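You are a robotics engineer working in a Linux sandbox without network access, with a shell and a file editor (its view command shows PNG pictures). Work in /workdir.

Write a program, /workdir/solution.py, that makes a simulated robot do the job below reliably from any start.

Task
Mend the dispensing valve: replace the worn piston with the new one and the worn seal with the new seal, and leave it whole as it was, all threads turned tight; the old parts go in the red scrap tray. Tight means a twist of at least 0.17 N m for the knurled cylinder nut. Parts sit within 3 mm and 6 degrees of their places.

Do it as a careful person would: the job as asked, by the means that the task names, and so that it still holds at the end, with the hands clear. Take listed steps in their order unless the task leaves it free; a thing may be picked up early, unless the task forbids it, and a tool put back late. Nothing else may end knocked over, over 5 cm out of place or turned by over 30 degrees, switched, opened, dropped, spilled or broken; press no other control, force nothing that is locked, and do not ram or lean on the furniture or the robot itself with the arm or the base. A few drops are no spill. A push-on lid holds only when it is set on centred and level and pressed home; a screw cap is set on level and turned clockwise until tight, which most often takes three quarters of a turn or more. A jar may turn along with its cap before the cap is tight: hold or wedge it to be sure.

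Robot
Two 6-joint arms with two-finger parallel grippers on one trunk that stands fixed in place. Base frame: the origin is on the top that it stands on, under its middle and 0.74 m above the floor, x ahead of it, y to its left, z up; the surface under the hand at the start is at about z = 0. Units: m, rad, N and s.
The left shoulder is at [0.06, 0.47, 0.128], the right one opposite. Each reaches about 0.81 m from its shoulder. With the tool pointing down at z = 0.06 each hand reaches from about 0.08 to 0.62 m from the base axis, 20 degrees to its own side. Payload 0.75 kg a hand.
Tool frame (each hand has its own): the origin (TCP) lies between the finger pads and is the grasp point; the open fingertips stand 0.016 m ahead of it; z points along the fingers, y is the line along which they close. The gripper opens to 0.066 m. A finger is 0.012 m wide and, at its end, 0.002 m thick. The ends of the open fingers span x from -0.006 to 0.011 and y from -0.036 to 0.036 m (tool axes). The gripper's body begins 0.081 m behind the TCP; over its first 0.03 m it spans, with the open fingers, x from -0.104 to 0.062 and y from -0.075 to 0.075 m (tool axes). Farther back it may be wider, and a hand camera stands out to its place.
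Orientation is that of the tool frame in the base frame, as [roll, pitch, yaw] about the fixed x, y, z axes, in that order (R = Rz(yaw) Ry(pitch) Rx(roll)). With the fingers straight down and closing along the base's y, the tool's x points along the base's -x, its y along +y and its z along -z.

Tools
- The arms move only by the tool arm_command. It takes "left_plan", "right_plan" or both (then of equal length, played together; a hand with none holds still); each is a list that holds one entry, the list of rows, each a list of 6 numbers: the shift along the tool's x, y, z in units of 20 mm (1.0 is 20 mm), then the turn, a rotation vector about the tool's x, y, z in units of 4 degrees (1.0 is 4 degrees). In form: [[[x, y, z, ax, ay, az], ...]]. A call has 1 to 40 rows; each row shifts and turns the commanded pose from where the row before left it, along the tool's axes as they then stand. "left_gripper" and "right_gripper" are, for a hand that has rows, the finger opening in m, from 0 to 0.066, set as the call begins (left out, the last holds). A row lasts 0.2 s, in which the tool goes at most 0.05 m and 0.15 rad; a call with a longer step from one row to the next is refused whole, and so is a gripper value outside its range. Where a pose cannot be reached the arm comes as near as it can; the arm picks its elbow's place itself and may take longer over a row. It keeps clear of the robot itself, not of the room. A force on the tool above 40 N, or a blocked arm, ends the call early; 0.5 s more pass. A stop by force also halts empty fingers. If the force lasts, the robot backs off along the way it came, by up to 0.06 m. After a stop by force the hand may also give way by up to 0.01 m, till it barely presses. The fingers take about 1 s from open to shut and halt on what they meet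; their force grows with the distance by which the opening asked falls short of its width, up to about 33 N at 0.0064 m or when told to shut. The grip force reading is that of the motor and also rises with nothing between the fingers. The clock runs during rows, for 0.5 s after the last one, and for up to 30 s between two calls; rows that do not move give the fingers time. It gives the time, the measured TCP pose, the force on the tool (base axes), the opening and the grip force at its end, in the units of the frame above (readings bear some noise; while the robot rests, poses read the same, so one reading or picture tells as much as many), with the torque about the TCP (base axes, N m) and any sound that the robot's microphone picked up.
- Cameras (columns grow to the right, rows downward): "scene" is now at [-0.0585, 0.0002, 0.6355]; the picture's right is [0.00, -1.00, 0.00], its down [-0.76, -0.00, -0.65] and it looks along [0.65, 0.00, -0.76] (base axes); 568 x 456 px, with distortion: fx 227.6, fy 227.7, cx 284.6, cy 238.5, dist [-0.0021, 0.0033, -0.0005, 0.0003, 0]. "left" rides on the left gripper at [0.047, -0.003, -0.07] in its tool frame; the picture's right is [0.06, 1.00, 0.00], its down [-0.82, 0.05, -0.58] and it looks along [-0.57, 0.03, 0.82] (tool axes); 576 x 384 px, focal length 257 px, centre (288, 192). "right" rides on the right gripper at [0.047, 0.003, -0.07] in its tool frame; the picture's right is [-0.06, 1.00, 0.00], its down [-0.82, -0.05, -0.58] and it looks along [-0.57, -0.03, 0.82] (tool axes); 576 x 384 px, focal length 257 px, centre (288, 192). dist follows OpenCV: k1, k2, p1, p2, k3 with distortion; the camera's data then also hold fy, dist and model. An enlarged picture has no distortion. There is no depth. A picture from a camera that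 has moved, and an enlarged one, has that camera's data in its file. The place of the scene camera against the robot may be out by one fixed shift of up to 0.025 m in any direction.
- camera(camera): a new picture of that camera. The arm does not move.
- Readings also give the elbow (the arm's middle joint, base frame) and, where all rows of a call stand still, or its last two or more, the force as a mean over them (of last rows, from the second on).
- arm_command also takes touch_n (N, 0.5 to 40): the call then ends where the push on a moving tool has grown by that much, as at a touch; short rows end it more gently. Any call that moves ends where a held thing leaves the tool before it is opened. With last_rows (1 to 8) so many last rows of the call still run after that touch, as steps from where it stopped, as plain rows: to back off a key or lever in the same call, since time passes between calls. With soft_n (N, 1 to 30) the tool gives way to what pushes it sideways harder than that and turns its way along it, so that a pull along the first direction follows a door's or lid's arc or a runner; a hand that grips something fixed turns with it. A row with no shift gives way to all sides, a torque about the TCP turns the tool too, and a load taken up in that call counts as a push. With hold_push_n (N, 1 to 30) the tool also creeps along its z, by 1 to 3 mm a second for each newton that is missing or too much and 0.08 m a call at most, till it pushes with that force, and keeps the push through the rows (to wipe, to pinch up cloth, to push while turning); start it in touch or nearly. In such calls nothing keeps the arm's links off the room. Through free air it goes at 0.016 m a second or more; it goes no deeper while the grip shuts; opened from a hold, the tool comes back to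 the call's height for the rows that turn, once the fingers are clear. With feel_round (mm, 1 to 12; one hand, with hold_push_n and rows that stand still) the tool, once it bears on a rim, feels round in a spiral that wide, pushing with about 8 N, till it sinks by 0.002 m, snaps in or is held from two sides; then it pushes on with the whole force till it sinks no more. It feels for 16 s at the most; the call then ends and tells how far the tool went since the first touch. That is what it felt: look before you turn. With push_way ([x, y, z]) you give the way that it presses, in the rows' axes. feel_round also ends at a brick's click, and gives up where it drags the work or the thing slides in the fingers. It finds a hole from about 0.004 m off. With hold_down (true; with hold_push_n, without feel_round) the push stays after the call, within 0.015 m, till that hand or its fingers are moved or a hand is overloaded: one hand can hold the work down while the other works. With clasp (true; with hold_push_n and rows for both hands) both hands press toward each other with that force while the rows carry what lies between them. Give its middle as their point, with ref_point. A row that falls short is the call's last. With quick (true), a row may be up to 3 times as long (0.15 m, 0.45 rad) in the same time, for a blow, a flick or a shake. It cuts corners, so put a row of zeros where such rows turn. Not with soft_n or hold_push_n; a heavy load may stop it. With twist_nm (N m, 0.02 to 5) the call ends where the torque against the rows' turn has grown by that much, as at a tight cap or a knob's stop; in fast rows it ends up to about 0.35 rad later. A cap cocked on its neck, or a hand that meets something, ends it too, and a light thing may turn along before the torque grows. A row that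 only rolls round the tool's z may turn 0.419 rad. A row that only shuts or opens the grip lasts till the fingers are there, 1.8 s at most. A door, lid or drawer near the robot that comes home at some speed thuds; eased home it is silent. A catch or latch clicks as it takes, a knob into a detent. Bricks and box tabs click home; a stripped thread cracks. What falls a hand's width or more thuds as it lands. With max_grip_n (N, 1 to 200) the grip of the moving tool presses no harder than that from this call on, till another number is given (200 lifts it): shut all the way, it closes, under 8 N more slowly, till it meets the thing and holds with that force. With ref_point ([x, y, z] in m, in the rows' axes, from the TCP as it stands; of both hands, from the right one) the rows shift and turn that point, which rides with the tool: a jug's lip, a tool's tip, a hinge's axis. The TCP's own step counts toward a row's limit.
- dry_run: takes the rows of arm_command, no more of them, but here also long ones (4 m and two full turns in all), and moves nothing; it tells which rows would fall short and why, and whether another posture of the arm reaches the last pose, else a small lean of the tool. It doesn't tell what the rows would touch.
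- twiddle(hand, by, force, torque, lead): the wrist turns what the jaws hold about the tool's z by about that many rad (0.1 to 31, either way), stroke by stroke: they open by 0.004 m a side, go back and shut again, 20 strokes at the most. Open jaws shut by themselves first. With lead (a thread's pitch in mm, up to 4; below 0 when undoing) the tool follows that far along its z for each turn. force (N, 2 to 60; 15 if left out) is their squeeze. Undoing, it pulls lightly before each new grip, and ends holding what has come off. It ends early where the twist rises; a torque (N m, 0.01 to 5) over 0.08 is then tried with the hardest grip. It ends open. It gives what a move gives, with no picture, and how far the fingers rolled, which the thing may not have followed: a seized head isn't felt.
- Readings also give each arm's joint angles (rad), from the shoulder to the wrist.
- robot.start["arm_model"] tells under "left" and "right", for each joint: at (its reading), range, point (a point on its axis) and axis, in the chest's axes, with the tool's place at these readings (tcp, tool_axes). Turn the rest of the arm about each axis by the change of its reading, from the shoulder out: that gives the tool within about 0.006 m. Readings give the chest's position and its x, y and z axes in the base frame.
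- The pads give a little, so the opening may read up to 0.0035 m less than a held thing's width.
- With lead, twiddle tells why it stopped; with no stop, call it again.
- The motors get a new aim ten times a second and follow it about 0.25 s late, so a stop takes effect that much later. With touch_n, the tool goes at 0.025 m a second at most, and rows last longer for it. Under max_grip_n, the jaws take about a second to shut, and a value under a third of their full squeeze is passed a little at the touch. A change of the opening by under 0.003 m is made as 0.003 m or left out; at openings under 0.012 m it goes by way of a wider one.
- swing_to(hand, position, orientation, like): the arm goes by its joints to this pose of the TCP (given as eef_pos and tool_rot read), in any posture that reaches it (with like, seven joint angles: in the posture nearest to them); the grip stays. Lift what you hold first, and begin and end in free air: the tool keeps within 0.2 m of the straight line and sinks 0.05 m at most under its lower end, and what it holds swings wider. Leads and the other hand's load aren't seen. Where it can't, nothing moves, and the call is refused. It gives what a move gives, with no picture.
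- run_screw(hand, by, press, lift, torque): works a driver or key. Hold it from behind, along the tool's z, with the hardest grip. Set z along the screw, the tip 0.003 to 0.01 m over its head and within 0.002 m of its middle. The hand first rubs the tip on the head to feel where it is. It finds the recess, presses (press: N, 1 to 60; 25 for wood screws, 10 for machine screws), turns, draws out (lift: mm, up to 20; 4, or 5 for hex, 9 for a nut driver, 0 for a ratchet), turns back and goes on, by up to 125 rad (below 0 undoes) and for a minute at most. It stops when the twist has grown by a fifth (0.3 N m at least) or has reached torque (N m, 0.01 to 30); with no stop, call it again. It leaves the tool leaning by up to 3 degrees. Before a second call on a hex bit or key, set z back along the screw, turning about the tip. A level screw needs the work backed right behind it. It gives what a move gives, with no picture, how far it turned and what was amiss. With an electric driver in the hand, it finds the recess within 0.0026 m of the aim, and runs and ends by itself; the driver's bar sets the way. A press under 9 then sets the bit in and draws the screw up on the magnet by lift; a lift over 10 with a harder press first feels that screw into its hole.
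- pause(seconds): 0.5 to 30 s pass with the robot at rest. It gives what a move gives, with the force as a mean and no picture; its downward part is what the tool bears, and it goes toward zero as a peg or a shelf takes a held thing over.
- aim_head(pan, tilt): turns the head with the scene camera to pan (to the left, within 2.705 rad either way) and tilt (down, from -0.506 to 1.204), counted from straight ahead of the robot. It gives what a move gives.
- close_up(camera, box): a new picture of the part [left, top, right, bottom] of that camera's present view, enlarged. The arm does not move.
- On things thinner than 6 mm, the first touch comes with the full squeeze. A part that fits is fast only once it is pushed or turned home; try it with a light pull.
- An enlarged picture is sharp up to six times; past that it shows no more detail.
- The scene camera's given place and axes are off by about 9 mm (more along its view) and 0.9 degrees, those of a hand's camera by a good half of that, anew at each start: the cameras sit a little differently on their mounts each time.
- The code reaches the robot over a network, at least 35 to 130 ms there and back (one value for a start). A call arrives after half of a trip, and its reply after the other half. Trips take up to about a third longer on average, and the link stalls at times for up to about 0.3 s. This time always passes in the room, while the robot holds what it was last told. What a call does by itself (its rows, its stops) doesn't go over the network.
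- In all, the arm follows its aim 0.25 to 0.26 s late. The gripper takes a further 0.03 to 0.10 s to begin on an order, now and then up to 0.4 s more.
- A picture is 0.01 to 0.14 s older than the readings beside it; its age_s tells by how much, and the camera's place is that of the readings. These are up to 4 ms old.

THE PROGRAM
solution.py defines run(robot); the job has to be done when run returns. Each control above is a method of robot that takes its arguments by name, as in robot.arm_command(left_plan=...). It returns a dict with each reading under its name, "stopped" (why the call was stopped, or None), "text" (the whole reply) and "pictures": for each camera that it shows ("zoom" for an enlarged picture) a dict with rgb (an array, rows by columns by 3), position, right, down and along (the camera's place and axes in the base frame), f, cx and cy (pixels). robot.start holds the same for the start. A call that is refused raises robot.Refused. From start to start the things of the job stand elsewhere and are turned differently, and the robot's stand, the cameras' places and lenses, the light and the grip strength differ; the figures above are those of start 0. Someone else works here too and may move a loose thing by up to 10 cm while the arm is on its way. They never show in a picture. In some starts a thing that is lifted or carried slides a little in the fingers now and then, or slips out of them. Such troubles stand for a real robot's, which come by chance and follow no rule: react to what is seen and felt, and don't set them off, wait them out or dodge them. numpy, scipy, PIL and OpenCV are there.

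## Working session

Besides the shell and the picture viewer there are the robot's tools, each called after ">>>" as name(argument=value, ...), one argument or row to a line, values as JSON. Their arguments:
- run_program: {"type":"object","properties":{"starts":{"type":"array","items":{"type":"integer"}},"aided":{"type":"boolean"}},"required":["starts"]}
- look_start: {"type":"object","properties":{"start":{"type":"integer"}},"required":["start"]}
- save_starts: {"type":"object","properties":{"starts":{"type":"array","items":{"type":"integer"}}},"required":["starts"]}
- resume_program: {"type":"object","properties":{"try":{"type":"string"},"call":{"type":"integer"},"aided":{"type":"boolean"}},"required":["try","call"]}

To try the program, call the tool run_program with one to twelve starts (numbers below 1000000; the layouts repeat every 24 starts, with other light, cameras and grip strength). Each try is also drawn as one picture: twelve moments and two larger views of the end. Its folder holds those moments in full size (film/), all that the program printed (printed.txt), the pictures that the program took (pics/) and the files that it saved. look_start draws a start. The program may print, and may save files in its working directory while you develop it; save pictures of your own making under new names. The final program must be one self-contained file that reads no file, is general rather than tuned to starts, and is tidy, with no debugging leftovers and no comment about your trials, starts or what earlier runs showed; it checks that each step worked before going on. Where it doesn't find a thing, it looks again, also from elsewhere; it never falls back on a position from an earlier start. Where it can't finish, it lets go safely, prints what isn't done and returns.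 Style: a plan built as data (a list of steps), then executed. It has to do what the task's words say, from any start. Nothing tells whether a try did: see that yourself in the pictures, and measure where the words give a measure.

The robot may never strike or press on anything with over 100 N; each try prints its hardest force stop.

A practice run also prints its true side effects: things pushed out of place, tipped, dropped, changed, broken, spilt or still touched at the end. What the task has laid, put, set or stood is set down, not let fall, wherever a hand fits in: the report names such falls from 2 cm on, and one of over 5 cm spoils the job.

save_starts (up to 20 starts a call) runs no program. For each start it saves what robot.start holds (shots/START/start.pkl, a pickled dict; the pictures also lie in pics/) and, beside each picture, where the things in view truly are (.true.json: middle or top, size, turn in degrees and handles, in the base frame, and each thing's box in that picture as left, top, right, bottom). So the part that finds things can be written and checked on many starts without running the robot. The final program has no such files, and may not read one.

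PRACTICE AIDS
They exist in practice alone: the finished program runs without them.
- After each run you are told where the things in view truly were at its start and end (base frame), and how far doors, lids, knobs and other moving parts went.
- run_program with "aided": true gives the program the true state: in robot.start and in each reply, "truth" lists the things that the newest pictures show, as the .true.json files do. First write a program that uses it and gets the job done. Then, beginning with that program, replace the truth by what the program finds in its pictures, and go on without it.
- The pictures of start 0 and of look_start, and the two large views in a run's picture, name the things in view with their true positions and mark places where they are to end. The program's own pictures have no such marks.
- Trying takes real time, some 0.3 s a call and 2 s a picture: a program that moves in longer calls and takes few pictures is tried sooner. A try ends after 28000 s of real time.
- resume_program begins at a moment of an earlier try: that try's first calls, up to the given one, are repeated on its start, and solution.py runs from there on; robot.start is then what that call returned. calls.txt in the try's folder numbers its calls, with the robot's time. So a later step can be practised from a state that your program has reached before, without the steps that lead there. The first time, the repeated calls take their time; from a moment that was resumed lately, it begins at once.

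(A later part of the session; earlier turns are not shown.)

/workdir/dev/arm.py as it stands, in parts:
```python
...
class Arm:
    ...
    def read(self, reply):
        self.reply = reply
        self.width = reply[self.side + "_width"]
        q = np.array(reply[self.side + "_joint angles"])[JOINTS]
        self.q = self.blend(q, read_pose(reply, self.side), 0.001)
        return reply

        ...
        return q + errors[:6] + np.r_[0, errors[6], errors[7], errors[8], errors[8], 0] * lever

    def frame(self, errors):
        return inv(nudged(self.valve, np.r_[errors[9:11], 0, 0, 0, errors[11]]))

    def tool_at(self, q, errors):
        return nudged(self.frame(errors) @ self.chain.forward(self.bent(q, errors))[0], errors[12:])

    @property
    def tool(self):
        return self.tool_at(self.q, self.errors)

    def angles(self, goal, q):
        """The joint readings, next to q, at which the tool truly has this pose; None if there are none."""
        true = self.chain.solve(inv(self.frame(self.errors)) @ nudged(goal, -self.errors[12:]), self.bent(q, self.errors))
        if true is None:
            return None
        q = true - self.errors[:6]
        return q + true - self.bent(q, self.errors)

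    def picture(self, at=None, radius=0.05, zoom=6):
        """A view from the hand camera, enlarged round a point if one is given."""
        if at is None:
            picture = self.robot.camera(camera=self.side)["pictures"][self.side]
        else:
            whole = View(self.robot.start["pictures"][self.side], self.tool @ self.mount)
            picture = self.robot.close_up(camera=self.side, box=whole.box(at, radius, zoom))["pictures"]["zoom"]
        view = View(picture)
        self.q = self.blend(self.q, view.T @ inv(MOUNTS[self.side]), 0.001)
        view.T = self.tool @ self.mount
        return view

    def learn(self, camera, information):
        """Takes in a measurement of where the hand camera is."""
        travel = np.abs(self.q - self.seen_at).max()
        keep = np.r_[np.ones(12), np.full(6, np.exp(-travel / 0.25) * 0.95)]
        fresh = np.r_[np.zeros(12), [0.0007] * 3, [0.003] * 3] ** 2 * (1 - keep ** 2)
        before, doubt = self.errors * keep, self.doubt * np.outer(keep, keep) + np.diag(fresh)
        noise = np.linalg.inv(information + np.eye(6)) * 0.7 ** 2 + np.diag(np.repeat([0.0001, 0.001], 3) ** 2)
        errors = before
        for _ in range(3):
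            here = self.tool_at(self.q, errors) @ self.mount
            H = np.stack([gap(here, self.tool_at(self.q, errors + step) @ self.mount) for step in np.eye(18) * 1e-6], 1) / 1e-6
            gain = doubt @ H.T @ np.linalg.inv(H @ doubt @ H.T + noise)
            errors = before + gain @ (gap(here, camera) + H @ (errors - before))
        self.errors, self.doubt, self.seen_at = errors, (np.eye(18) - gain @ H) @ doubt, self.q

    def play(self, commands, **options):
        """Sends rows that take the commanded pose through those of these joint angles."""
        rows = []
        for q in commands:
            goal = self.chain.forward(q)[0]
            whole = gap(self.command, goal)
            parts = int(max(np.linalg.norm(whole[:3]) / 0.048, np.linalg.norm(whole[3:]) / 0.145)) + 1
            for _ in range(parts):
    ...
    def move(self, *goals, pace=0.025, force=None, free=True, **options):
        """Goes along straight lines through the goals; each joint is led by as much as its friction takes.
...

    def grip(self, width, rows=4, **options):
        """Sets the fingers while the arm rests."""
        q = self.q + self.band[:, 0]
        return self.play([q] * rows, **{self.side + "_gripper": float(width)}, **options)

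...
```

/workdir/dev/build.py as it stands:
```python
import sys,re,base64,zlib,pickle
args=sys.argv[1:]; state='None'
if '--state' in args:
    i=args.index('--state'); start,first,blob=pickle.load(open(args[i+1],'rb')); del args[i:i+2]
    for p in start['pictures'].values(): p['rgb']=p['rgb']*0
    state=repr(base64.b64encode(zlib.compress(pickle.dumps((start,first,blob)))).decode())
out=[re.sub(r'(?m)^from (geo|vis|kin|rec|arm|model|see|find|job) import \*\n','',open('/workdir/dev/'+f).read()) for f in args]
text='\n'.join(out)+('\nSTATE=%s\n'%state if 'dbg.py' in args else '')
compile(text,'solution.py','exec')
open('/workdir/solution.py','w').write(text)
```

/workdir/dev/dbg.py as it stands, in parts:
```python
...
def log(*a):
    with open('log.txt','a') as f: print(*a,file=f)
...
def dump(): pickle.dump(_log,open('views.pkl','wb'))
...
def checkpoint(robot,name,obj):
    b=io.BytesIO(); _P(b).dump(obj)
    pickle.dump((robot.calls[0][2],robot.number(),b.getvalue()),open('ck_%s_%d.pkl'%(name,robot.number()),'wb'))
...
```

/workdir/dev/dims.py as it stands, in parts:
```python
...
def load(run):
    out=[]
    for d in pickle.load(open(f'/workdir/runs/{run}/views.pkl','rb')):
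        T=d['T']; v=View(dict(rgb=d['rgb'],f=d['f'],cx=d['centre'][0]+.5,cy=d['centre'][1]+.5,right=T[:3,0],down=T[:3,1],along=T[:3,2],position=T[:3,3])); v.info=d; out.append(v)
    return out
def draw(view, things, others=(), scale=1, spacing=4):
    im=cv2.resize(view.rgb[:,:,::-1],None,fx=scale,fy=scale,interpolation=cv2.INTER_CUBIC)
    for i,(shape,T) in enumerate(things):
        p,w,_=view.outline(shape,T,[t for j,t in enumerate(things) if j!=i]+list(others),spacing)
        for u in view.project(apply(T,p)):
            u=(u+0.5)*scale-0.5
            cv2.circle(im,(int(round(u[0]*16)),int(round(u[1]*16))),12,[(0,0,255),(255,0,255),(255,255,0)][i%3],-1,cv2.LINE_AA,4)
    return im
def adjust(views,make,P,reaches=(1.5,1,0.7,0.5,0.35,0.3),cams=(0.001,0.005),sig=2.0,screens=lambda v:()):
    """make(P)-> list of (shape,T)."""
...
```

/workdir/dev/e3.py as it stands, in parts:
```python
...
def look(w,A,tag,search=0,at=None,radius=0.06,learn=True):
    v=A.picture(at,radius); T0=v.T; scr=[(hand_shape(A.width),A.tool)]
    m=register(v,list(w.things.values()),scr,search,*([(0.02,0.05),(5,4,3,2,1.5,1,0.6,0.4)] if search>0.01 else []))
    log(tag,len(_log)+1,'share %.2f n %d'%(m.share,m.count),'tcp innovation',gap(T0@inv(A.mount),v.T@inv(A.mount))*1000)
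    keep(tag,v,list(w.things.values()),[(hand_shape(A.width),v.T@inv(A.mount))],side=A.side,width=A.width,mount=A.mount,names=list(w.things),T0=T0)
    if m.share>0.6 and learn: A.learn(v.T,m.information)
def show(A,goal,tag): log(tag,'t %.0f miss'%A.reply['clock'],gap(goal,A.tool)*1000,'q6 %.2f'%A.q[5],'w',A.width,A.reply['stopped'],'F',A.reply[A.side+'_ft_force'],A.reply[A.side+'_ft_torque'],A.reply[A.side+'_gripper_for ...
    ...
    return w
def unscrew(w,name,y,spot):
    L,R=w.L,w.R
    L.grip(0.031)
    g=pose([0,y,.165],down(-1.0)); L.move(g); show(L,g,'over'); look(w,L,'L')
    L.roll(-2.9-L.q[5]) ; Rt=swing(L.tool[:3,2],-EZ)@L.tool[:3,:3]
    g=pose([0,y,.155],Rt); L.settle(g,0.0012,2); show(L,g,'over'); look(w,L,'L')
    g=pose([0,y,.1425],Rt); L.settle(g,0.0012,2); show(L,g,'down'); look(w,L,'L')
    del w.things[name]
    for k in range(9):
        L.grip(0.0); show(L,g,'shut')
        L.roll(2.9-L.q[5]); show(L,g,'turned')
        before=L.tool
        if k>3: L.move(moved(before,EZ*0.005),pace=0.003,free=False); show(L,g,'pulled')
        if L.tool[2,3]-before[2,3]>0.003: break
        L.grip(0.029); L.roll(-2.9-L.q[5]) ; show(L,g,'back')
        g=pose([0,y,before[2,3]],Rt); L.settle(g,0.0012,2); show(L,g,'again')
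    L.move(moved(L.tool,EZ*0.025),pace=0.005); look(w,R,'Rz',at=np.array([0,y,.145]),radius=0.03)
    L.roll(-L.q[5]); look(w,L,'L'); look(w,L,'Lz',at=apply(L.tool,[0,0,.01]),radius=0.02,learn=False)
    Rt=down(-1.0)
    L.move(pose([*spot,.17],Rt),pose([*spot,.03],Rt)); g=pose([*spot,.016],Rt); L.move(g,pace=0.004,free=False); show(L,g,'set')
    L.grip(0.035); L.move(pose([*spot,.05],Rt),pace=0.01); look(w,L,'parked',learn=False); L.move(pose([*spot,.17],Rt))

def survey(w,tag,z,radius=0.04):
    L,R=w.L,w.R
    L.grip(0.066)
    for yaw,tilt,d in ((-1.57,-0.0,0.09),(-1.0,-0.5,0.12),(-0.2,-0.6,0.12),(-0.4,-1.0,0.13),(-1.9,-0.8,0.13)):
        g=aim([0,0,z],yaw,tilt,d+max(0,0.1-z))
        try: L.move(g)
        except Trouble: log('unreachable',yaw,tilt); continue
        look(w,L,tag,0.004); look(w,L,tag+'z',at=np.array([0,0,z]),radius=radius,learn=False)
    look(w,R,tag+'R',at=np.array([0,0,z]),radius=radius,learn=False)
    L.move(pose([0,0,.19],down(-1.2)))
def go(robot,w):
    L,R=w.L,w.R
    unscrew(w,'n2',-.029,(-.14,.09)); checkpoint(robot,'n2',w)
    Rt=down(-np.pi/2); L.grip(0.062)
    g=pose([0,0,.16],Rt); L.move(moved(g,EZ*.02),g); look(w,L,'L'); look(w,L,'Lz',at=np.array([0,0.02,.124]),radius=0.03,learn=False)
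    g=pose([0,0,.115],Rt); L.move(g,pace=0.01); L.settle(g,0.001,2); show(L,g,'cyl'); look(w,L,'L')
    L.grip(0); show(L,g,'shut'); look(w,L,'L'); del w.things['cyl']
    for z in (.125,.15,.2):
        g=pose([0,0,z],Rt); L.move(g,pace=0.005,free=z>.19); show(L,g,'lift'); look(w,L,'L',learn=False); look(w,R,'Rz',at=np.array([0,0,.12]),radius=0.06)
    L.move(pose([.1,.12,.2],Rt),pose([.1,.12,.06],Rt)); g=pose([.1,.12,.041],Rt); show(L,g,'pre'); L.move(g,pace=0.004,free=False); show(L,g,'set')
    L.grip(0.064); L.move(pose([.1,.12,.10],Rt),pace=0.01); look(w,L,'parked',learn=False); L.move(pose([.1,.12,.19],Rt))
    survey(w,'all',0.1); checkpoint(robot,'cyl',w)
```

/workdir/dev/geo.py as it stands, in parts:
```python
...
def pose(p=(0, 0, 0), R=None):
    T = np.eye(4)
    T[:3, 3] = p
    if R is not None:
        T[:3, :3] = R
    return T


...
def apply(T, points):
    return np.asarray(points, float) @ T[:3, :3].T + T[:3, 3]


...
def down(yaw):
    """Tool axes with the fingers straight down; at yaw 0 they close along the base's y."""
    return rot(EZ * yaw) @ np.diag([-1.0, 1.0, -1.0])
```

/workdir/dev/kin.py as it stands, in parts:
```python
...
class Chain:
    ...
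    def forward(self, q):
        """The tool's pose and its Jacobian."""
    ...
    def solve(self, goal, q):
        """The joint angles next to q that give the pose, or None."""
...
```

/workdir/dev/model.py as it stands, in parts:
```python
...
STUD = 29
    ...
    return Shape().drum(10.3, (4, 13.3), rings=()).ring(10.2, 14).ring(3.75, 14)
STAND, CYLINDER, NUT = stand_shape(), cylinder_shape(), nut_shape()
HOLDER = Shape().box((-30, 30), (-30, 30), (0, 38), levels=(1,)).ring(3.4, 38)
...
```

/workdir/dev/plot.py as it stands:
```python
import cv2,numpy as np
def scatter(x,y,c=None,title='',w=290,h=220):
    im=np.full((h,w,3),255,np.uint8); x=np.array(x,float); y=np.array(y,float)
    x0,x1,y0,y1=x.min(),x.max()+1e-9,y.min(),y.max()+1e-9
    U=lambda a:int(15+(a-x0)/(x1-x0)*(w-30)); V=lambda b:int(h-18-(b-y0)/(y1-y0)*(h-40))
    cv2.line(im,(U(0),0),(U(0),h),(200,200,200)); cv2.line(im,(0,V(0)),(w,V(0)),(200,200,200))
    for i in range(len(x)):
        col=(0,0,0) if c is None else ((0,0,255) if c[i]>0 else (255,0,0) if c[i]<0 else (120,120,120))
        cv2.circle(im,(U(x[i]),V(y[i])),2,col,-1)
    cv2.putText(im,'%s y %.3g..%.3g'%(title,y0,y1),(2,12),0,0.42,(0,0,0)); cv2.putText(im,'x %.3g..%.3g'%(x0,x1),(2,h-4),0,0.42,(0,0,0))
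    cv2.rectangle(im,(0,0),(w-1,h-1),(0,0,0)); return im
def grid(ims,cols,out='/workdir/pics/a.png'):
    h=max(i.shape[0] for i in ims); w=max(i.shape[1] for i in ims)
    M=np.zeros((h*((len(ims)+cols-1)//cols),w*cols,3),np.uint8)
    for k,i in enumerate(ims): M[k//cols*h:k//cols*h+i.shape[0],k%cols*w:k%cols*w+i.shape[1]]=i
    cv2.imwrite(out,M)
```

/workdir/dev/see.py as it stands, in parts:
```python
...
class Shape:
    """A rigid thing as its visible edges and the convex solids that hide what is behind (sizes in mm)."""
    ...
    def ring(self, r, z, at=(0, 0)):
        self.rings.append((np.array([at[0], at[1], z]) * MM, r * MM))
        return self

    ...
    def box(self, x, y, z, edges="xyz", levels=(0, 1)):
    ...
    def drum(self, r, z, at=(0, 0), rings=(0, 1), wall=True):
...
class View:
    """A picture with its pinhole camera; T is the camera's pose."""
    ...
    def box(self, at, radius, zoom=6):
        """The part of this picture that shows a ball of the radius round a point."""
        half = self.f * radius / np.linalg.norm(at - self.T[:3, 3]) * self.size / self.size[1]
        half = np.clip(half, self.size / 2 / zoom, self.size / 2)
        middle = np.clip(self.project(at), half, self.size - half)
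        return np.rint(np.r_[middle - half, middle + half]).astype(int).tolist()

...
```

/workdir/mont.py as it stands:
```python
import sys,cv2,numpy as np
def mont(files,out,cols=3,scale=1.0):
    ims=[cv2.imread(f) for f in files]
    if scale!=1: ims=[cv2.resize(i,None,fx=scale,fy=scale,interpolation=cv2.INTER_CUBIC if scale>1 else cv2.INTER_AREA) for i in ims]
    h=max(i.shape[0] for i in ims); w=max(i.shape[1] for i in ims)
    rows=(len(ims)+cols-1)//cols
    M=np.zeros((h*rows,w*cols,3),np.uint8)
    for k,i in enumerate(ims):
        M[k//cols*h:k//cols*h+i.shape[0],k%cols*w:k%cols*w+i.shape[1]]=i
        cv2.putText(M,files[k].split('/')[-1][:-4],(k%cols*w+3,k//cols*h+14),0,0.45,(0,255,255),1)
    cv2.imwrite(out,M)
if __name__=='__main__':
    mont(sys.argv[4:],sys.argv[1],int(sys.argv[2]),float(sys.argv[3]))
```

```bash
cd /workdir/dev; python3 - <<'E'
s=open('arm.py').read()
s=s.replace('''    def grip(self, width, rows=4, **options):''','''    @property
    def aim(self):
        """The joint angles of the commanded pose."""
        return self.chain.solve(self.command, self.q)

    def levers(self, point):
        """How fast each joint moves a point of the tool."""
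        T, J = self.chain.forward(self.q)
        return self.frame(self.errors)[:3, :3] @ (J[:3] + np.cross(J[3:].T, T[:3, :3] @ point).T)

    def trim(self, point, target, within=0.0003, tries=8):
        """Pulses two joints until the shoulder alone would lower a point of the tool onto the target."""
        boost, last = np.zeros(2), np.zeros(2)
        for attempt in range(tries + 1):
            J, miss = self.levers(point), target - apply(self.tool, point)
            flatten = np.c_[np.eye(2), -J[:2, 1] / J[2, 1]]
            J, miss = flatten @ J, flatten @ miss
            if np.linalg.norm(miss) < within or attempt == tries:
                return np.linalg.norm(miss)
            pairs = [[3, 4], [0, 4], [3, 2], [0, 2]]
            pair = max(pairs, key=lambda pair: min(np.linalg.svd(J[:, pair])[1][-1], 0.1))
            turn = np.linalg.solve(J[:, pair], miss)
            turn *= np.abs(turn) * np.linalg.norm(J[:, pair], axis=0) > 0.45 * within
            boost = np.where(turn * last > 0.5 * last ** 2, boost + 0.002, 0 * boost)
            rest, pulse, last = self.aim, self.aim, turn
            going = turn != 0
            rest[pair] = np.where(going, (self.q + self.band[:, 0])[pair] + turn, rest[pair])
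            pulse[pair] = rest[pair] + np.sign(turn) * (self.band[pair, 1] + boost) + 0.5 * turn
            self.play([pulse, pulse, rest])
            log('   trim', pair, miss*1000, turn*1000, boost*1000)

    def sink(self, point, depth):
        """Lowers a point of the tool with the shoulder alone, while friction holds the other joints."""
        start, turn = self.aim, -depth / self.levers(point)[2, 1]
        edge = self.q[1] + self.band[1, 0] + np.sign(turn) * self.band[1, 1]
        shares = np.r_[np.linspace(0, 1, int(abs(depth) / 0.002) + 2), 1]
        return self.play([np.r_[start[0], edge + share * turn, start[2:]] for share in shares])

    def grip(self, width, rows=4, **options):''')
open('arm.py','w').write(s)
s=open('model.py').read()
s=s.replace('''STAND, CYLINDER''','''def studs_shape():
    shape = Shape()
    for side in (-1, 1):
        shape.drum(2.95, (72, 130.5), (0, side * STUD), rings=(0,)).ring(1.85, 133.1, (0, side * STUD))
    return shape
STUDS = studs_shape()
SPRING = Shape().drum(9.95, (1, 19.1), rings=(1,))
PISTON = Shape().drum(17.03, (34.7, 46.7)).ring(17.03, 39).ring(17.03, 42.5).drum(6, (48, 58), rings=(1,)).drum(3, (2, 34), rings=())
SEAL = Shape().drum(10.5, (0, 22)).ring(3.3, 22)
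STAND, CYLINDER''')
open('model.py','w').write(s)
s=open('e3.py').read()
s=s[:s.index('def unscrew')]+s[s.index('def survey'):s.index('def go(robot,w)')]
s+='''
def lay(w,spot,z,Rt,wide):
    L=w.L
    L.move(pose([*spot,L.tool[2,3]],Rt),pose([*spot,z+.012],Rt)); g=pose([*spot,z-.002],Rt); L.move(g,pace=0.004,free=False); show(L,g,'set')
    L.grip(wide); L.move(pose([*spot,z+.05],Rt),pace=0.01); look(w,L,'parked',learn=False); L.move(pose([*spot,.19],Rt))
def take(w,name,z,wide,up,**kw):
    L,R=w.L,w.R; Rt=down(-np.pi/2); L.grip(wide)
    g=pose([0,0,z+.03],Rt); L.move(pose([0,0,.19],Rt),g); look(w,L,'L')
    g=pose([0,0,z],Rt); L.move(g,pace=0.008); show(L,g,name); log('trimmed',L.trim(np.zeros(3),g[:3,3])); show(L,g,name); look(w,L,'L'); look(w,R,'Rz',at=np.array([0,0,z]),radius=0.04)
    L.grip(0,**kw); show(L,g,'shut'); del w.things[name]; look(w,L,'Lz',at=apply(L.tool,[0,0,.01]),radius=0.025,learn=False)
    for dz in up:
        g=pose([0,0,z+dz],Rt); L.move(g,pace=0.005,free=False); show(L,g,'lift'); look(w,R,'Rz',at=np.array([0,0,z+dz/2]),radius=0.05)
    look(w,L,'Lz',at=apply(L.tool,[0,0,.01]),radius=0.025,learn=False);  look(w,R,'Rzz',at=apply(L.tool,[0,0,.025]),radius=0.035,learn=False)
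def go(robot,w):
    L,R=w.L,w.R; Rt=down(-np.pi/2)
    w.things.update(studs=(STUDS,np.eye(4)),spring=(SPRING,pose([0,0,.098])),piston=(PISTON,pose([0,0,.05])),seal=(SEAL,pose([0,0,.062])))
    R.grip(0.066)
    take(w,'spring',.119,.032,(.01,.055)); lay(w,(-.10,.05),.021,Rt,.035)
    survey(w,'piston',0.095,0.03)
    take(w,'piston',.1015,.046,(.01,.025,.09)); checkpoint(robot,'oldpiston',w)
    lay(w,(0,.265),.0555,Rt,.046)
    survey(w,'seal',0.08,0.03)
    take(w,'seal',.0905,.032,(.01,.02,.035,.08)); lay(w,(0,.23),.0325,Rt,.035)
    survey(w,'bore',0.07,0.03); checkpoint(robot,'bare',w)
'''
open('e5.py','w').write(s)
E
python3 build.py geo.py kin.py see.py model.py arm.py dbg.py e5.py --state ../runs/015_start1/ck_cyl_185.pkl; tail -2 ../runs/015_start1/calls.txt
```

```text
184 318.3 s close_up
185 322.1 s arm_command
```

>>> resume_program(
  try="runs/015_start1",
  call=185,
)

```text
start 1: the program ran to its end; ended at 485 s after 125 calls; force stops 0; side effects: none; picture: runs/016_start1/film.png
truly, at the start (base frame, m): new seal middle [0.459, 0.02, 0.011], turned -155.0 degrees; new piston middle [0.177, -0.088, 0.029], turned 90.0 degrees; blue air cylinder middle [0.3, 0.05, 0.098], turned -90.0 degrees; knurled cylinder nut middle [0.3, 0.079, 0.131], turned -90.0 degrees; knurled cylinder nut middle [0.3, 0.021, 0.131], turned -90.0 degrees; scrap top [0.3, 0.315, 0.004], turned -90.0 degrees; red scrap tray middle [0.3, 0.315, 0.014], turned -90.0 degrees; black valve coil middle [0.251, -0.385, 0.016], turned -90.0 degrees; blue valve coil middle [0.343, -0.385, 0.016], turned -90.0 degrees; manifold bar middle [0.272, -0.6, 0.035], turned -90.0 degrees; knurled coil nut middle [0.435, -0.466, 0.007], turned -90.0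 degrees; blue valve coil middle [0.251, -0.323, 0.016], turned -90.0 degrees; black valve coil middle [0.343, -0.323, 0.016], turned -90.0 degrees; knurled coil nut middle [0.435, -0.408, 0.007], turned -90.0 degrees; knurled coil nut middle [0.435, -0.35, 0.007], turned -90.0 degrees; valve leaflet middle [0.606, 0.123, 0.133], turned -91.0 degrees
truly, at the end (base frame, m): new seal middle [0.459, 0.02, 0.011], turned -155.0 degrees; new piston middle [0.177, -0.088, 0.029], turned 90.0 degrees; yellow return spring middle [0.2, 0.1, 0.01], turned -90.0 degrees; blue air cylinder middle [0.402, 0.171, 0.026], turned -90.0 degrees; knurled cylinder nut middle [0.201, 0.171, 0.007], turned -114.0 degrees; knurled cylinder nut middle [0.16, 0.139, 0.007], turned -115.0 degrees; worn piston middle [0.301, 0.315, 0.033], turned -90.0 degrees; worn seal middle [0.301, 0.279, 0.015], turned -90.0 degrees; scrap top [0.301, 0.314, 0.004], turned -90.0 degrees; piston holder middle [0.4, -0.085, 0.019], turned -90.0 degrees; blue valve coil middle [0.251, -0.323, 0.016], turned -90.0 degrees; red scrap tray middle [0.301, 0.314, 0.014], turned -90.0 degrees; valve leaflet middle [0.606, 0.123, 0.133], turned -91.0 degrees; black valve coil middle [0.343, -0.323, 0.016], turned -90.0 degrees; black valve coil middle [0.251, -0.385, 0.016], turned -90.0 degrees; blue valve coil middle [0.343, -0.385, 0.016], turned -90.0 degrees
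```

```bash
cd /workdir; grep -vE 'share' runs/016_start1/log.txt | cut -c1-150; ls runs/016_start1 | tr '\n' ' '; python3 mont.py pics/a.png 4 0.65 $(ls runs/016_start1/d*.jpg | grep -E 'Rz|Lz' )
```

```text
spring t 330 miss [-2.02 -1.26  0.34  2.3   0.84  4.06] q6 -0.57 w 0.0318 None F [-2.1, 1.8, -1.7] [-0.16, -0.19, 0.08] 0.0 
   trim [3, 4] [2.02 1.25] [-12.05   0.  ] [0. 0.]
   trim [3, 4] [ 0.48 -0.25] [-1.42 -2.31] [0. 0.]
   trim [3, 4] [0.17 0.59] [-2.27  2.11] [2. 0.]
   trim [3, 4] [0.17 0.59] [-2.27  2.11] [4. 2.]
   trim [3, 4] [0.09 0.59] [-1.9  2.3] [6. 4.]
   trim [3, 4] [-0.45  0.01] [1.93 1.2 ] [0. 6.]
   trim [3, 4] [-0.36  0.02] [1.52 0.99] [2. 8.]
   trim [3, 4] [0.6  0.15] [-2.99 -0.87] [0. 0.]
trimmed 0.0006047117637074462
spring t 339 miss [-0.52 -0.3  -2.67  4.72 -7.57  2.62] q6 -0.57 w 0.0318 None F [1.4, -0.2, 0.9] [0.23, 0.2, 0.01] 0.0 
shut t 341 miss [-0.5  -0.32 -2.2   3.43 -7.61  2.53] q6 -0.57 w 0.0189 None F [0.8, -0.4, 0.4] [0.01, 0.04, -0.03] 32.7 
lift t 343 miss [-1.75  0.22 -2.56  5.96  0.21  2.64] q6 -0.57 w 0.0189 None F [0.0, -0.2, -3.8] [-0.32, -0.16, 0.02] 33.4 
lift t 347 miss [ 0.27 -0.58 -1.    1.61  5.07 -0.54] q6 -0.58 w 0.0189 None F [2.9, -5.2, 0.5] [0.04, 0.02, -0.02] 32.6 
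set t 353 miss [-0.5  -0.11  0.13 -2.56 -1.55 -1.98] q6 -0.42 w 0.0189 None F [-1.7, 4.3, 1.1] [-0.01, -0.08, -0.04] 33.3 
unreachable -1.9 -0.8
piston t 384 miss [-1.91  2.48 -0.48  2.61  1.98 -3.98] q6 -0.58 w 0.0459 None F [-6.0, 7.4, -2.8] [-0.21, -0.2, 0.0] 0.1 
   trim [3, 4] [ 1.9  -2.46] [ -1.85 -15.41] [0. 0.]
   trim [3, 4] [-0.58  0.38] [1.55 3.11] [0. 0.]
   trim [3, 4] [-0.2   0.49] [-0.    2.61] [0. 2.]
   trim [3, 4] [-0.23  0.39] [-0.    2.27] [0. 4.]
   trim [3, 4] [-0.37 -0.43] [ 2.75 -0.89] [0. 0.]
trimmed 6.0812657185466155e-05
piston t 390 miss [  0.06  -0.01  -0.1  -12.79  -1.51  -0.25] q6 -0.58 w 0.0459 None F [-4.4, 5.3, -1.4] [0.0, -0.09, 0.0] 0.1 
shut t 392 miss [  0.14  -0.82   0.03 -13.72  -2.53  -0.39] q6 -0.58 w 0.0322 None F [-1.7, 1.7, -0.7] [-0.19, -0.07, 0.06] 33.6 
lift t 394 miss [ 0.24 -0.51  0.41 -1.26  0.07 -1.42] q6 -0.58 w 0.0322 None F [2.0, -2.9, -1.2] [0.06, 0.01, 0.01] 33.2 
lift t 396 miss [ 0.26 -0.85 -2.19  4.45  3.36 -1.06] q6 -0.58 w 0.0322 None F [-3.9, 4.5, -5.9] [-0.31, -0.26, 0.03] 33.2 
lift t 401 miss [ 1.57 -1.18 -1.67  5.14 -0.1   2.63] q6 -0.58 w 0.0322 None F [-1.3, 2.8, -4.1] [-0.1, -0.01, -0.01] 33.3 
set t 408 miss [ 1.3  -1.08  1.55 -5.82 -8.61  1.87] q6 -1.06 w 0.0322 None F [3.5, -0.6, 12.7] [0.26, 0.48, -0.04] 33.5 
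unreachable -1.9 -0.8
seal t 440 miss [ 0.19  0.05 -0.62 -0.65  0.24 -2.27] q6 -0.58 w 0.0318 None F [3.6, -6.1, 2.6] [0.23, 0.2, -0.02] 0.1 
trimmed 0.00021283473861437175
seal t 440 miss [ 0.19  0.05 -0.62 -0.65  0.24 -2.27] q6 -0.58 w 0.0318 None F [3.6, -6.1, 2.6] [0.23, 0.2, -0.02] 0.1 
shut t 442 miss [-0.59 -0.12 -0.47  0.4   0.35 -3.8 ] q6 -0.58 w 0.0204 None F [2.4, -6.0, 2.1] [0.29, 0.2, 0.02] 33.5 
lift t 444 miss [-0.42  0.5  -5.91  7.22  4.55 -1.24] q6 -0.58 w 0.0204 None F [4.9, -6.8, -6.1] [0.15, 0.26, 0.02] 33.0 
lift t 447 miss [-0.17  0.17 -1.93  5.7   1.34  2.57] q6 -0.57 w 0.0204 None F [-1.3, 2.5, -3.7] [-0.11, -0.1, 0.04] 33.6 
lift t 450 miss [ 0.45  0.29 -4.01 10.19  6.23  3.84] q6 -0.57 w 0.0204 None F [0.5, -1.6, -1.7] [-0.02, -0.1, 0.05] 33.3 
lift t 453 miss [-0.51  0.99 -3.15  9.86  5.36  3.96] q6 -0.57 w 0.0204 None F [1.2, -2.8, -1.8] [0.09, -0.03, 0.01] 33.2 
set t 460 miss [ 0.71 -0.96  1.5  -1.13 -0.47  1.21] q6 -0.96 w 0.0204 None F [0.3, 0.6, 1.7] [-0.11, -0.11, 0.02] 33.0 
unreachable -1.9 -0.8
calls.pkl calls.txt ck_bare_310.pkl ck_oldpiston_250.pkl d001_L.jpg d002_L.jpg d003_Rz.jpg d004_Lz.jpg d005_Rz.jpg d006_Rz.jpg d007_Lz.jpg d008_Rzz.jpg d009_parked.jpg d010_piston.jpg d011_pistonz.jpg d012_piston.jpg d013_pistonz.jpg d014_piston.jpg d015_pistonz.jpg d016_piston.jpg d017_pistonz.jpg d018_pistonR.jpg d019_L.jpg d020_L.jpg d021_Rz.jpg d022_Lz.jpg d023_Rz.jpg d024_Rz.jpg d025_Rz.jpg d026_Lz.jpg d027_Rzz.jpg d028_parked.jpg d029_seal.jpg d030_sealz.jpg d031_seal.jpg d032_sealz.jpg d033_seal.jpg d034_sealz.jpg d035_seal.jpg d036_sealz.jpg d037_sealR.jpg d038_L.jpg d039_L.jpg d040_Rz.jpg d041_Lz.jpg d042_Rz.jpg d043_Rz.jpg d044_Rz.jpg d045_Rz.jpg d046_Lz.jpg d047_Rzz.jpg d048_parked.jpg d049_bore.jpg d050_borez.jpg d051_bore.jpg d052_borez.jpg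 d053_bore.jpg d054_borez.jpg d055_bore.jpg d056_borez.jpg d057_boreR.jpg film film.png log.txt pics printed.txt solution.py views.pkl 
```

View /workdir/pics/a.png

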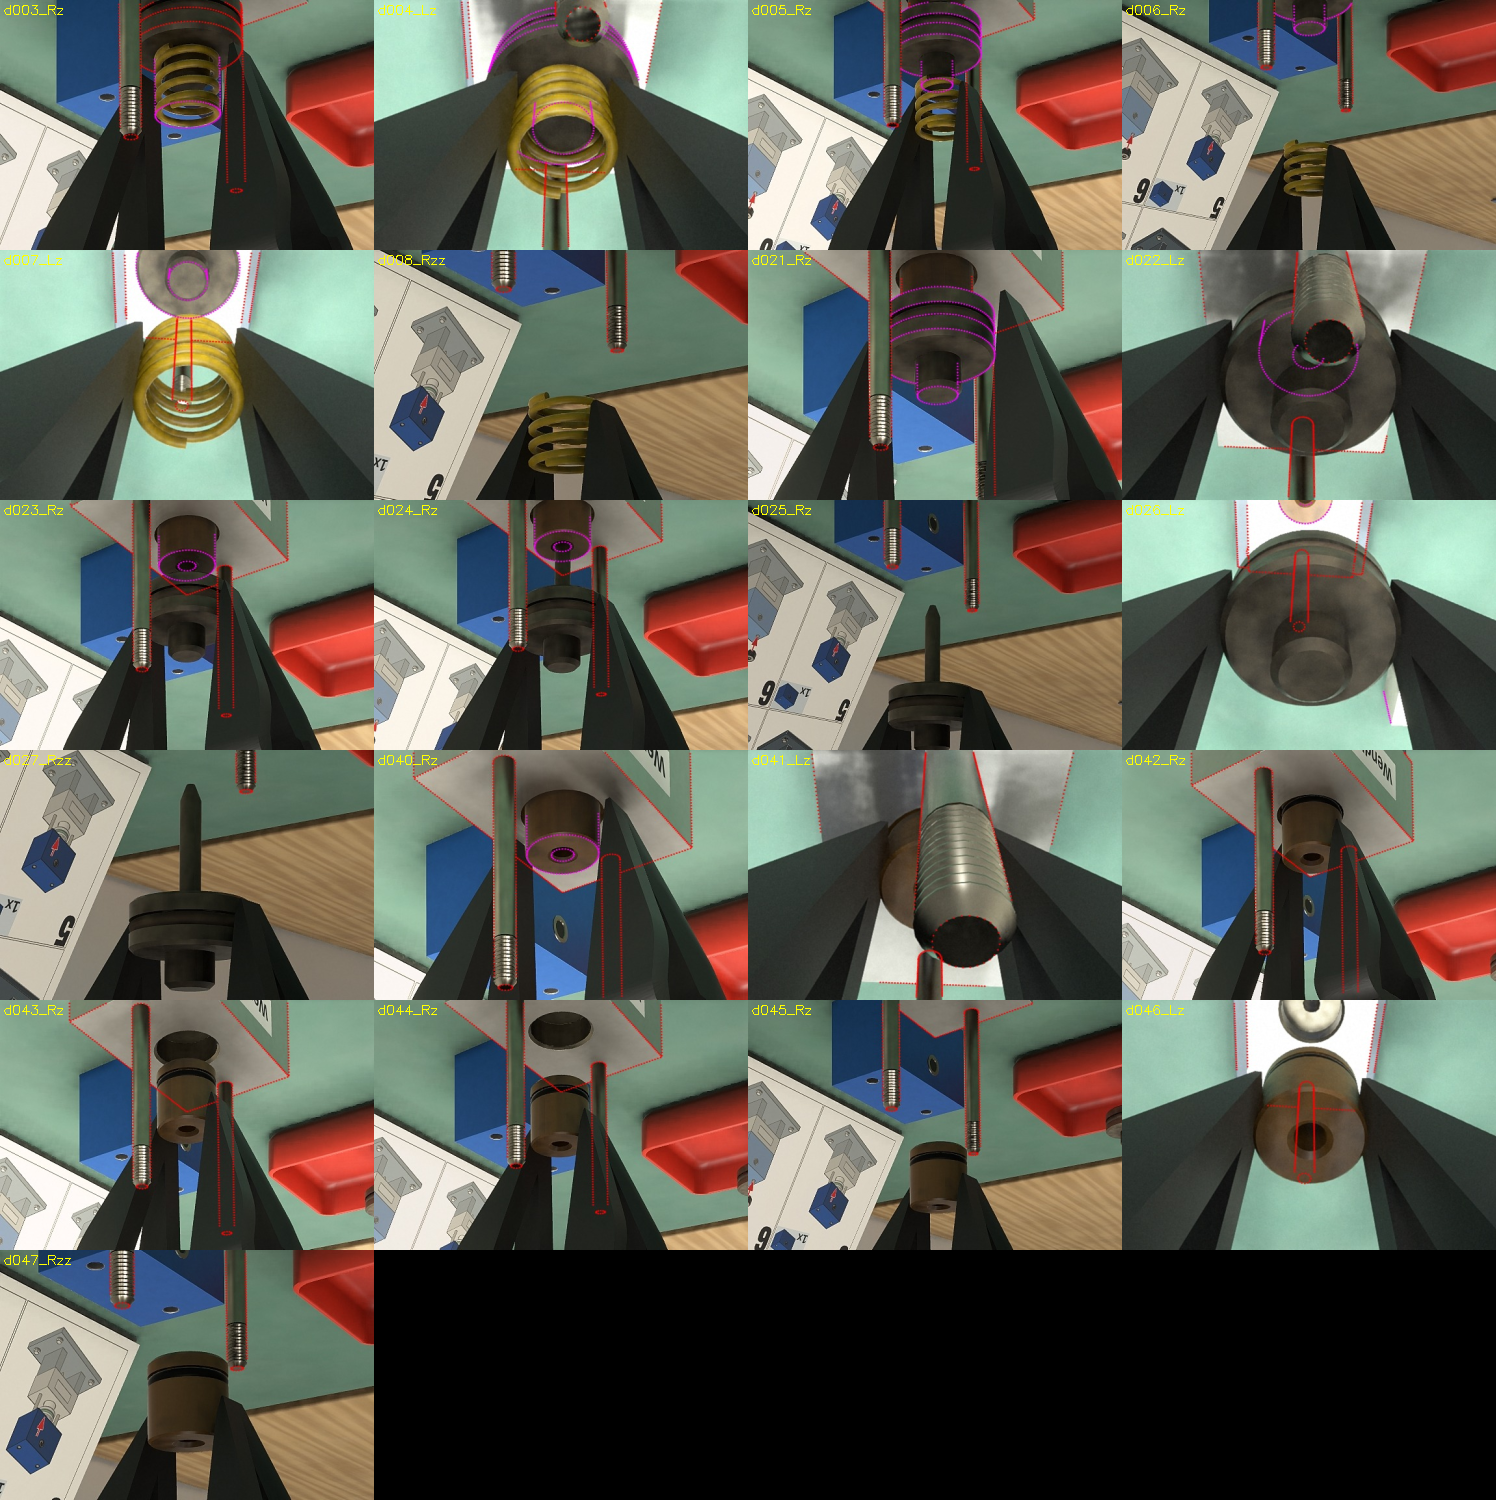

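```bash
cd /workdir/dev
cat > t8.py <<'E'
from dims import *
from plot import grid
V=load('016_start1'); I=np.eye(4); base=[(STAND,I),(STUDS,I),(HOLDER,pose([.1,-.135,0]))]
ims=[]
views=[V[i-1] for i in range(10,19)]
def make(p):
    pis=Shape().drum(17.03,(84.7,96.7)).ring(p['ci'],98).drum(p['bo'],(98,p['bz'])).ring(p['bt'],108)
    return base+[(pis,I),(SEAL,pose([0,0,.062]))]
P=adjust(views,make,dict(ci=15.7,bo=6.5,bz=106.7,bt=5.3)); ims+=[draw(views[i],make(P),spacing=8) for i in (3,8)]
views=[V[i-1] for i in range(29,38)]
def make(p): return base+[(Shape().drum(p['r'],(72,p['z']),rings=(1,)).ring(p['h'],p['z']).ring(p['h2'],p['z2']).ring(12.2,72),I)]
P=adjust(views,make,dict(r=10.5,z=84,h=4.3,h2=3.1,z2=82.5)); ims+=[draw(views[i],make(P),spacing=8) for i in (3,8)]
views=[V[i-1] for i in range(49,58)]
def make(p): return base+[(Shape().ring(p['r'],72).ring(p['r2'],p['z2']),I)]
P=adjust(views,make,dict(r=12.2,r2=10.8,z2=70.5)); ims+=[draw(views[i],make(P),spacing=8) for i in (1,3)]
ims+=[V[i-1].rgb[:,:,::-1] for i in (27,47,48)]
grid(ims,3)
E
python3 t8.py
```

```text
share 0.92 ci 15.87(0.01), bo 7.03(0.01), bz 106.43(0.02), bt 5.54(0.01)
share 0.92 r 10.56(0.01), z 84.14(0.02), h 4.44(0.01), h2 3.10(2.00), z2 82.50(2.00)
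share 0.94 r 12.25(0.01), r2 10.80(2.00), z2 70.50(2.00)
```

View /workdir/pics/a.png

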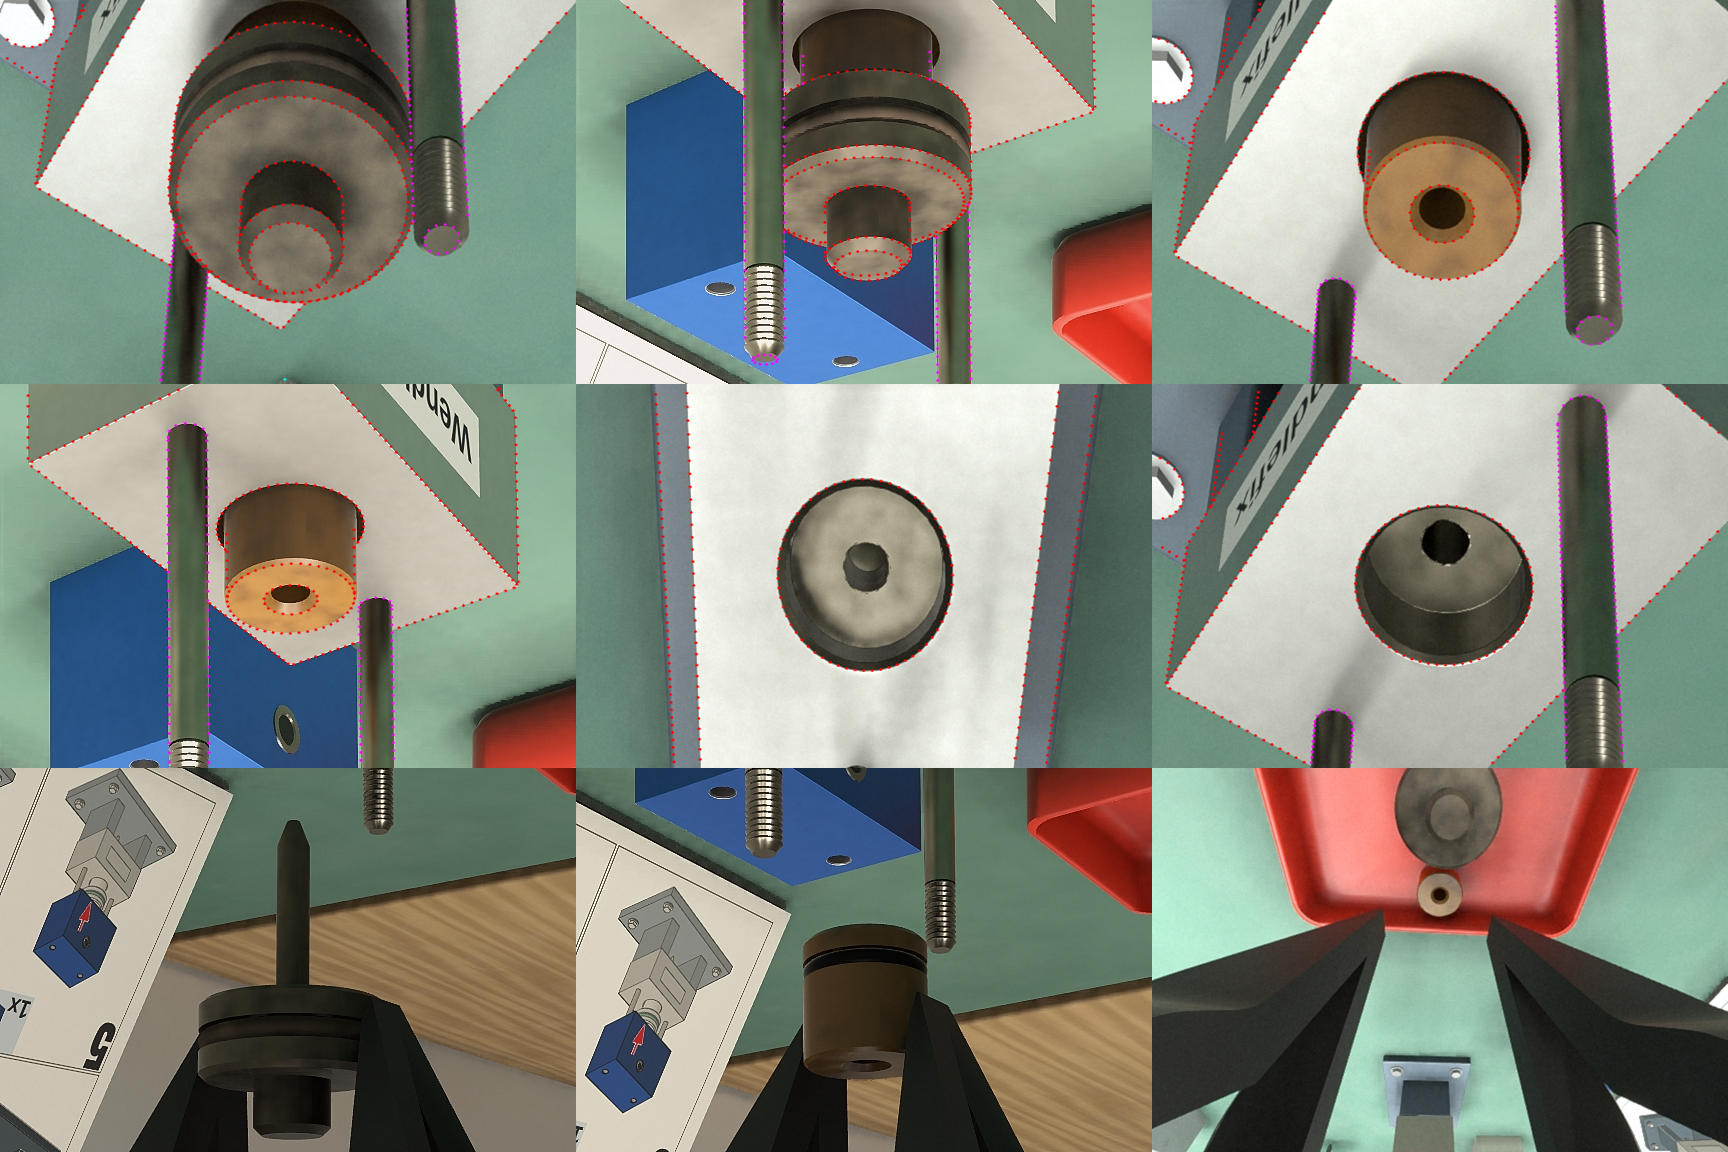

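```bash
cd /workdir/dev
cat > e6.py <<'E'
def run(robot):
    T={t['name']:t for t in robot.start['truth']}; out={'truth':robot.start['truth']}
    V=np.array(T['blue air cylinder']['centre'])
    r=robot.aim_head(pan=float(np.arctan2(V[1]-0.03,V[0]+0.05)),tilt=1.05)
    r=robot.camera(camera='scene'); p=r['pictures']['scene']; out['wide']=dict(p); v=View(p)
    for t in r['truth']: T[t['name']]=t
    for n,rad in (('new seal',.05),('new piston',.05),('blue air cylinder',.11),('piston holder',.06),('red scrap tray',.1)):
        if n in T: out[n]=dict(robot.close_up(camera='scene',box=v.box(np.array(T[n]['centre']),rad))['pictures']['zoom'])
    out['truth']=T
    pickle.dump(out,open('scene.pkl','wb'))
E
python3 build.py geo.py kin.py see.py model.py arm.py dbg.py e6.py
```

```text
(no output)
```

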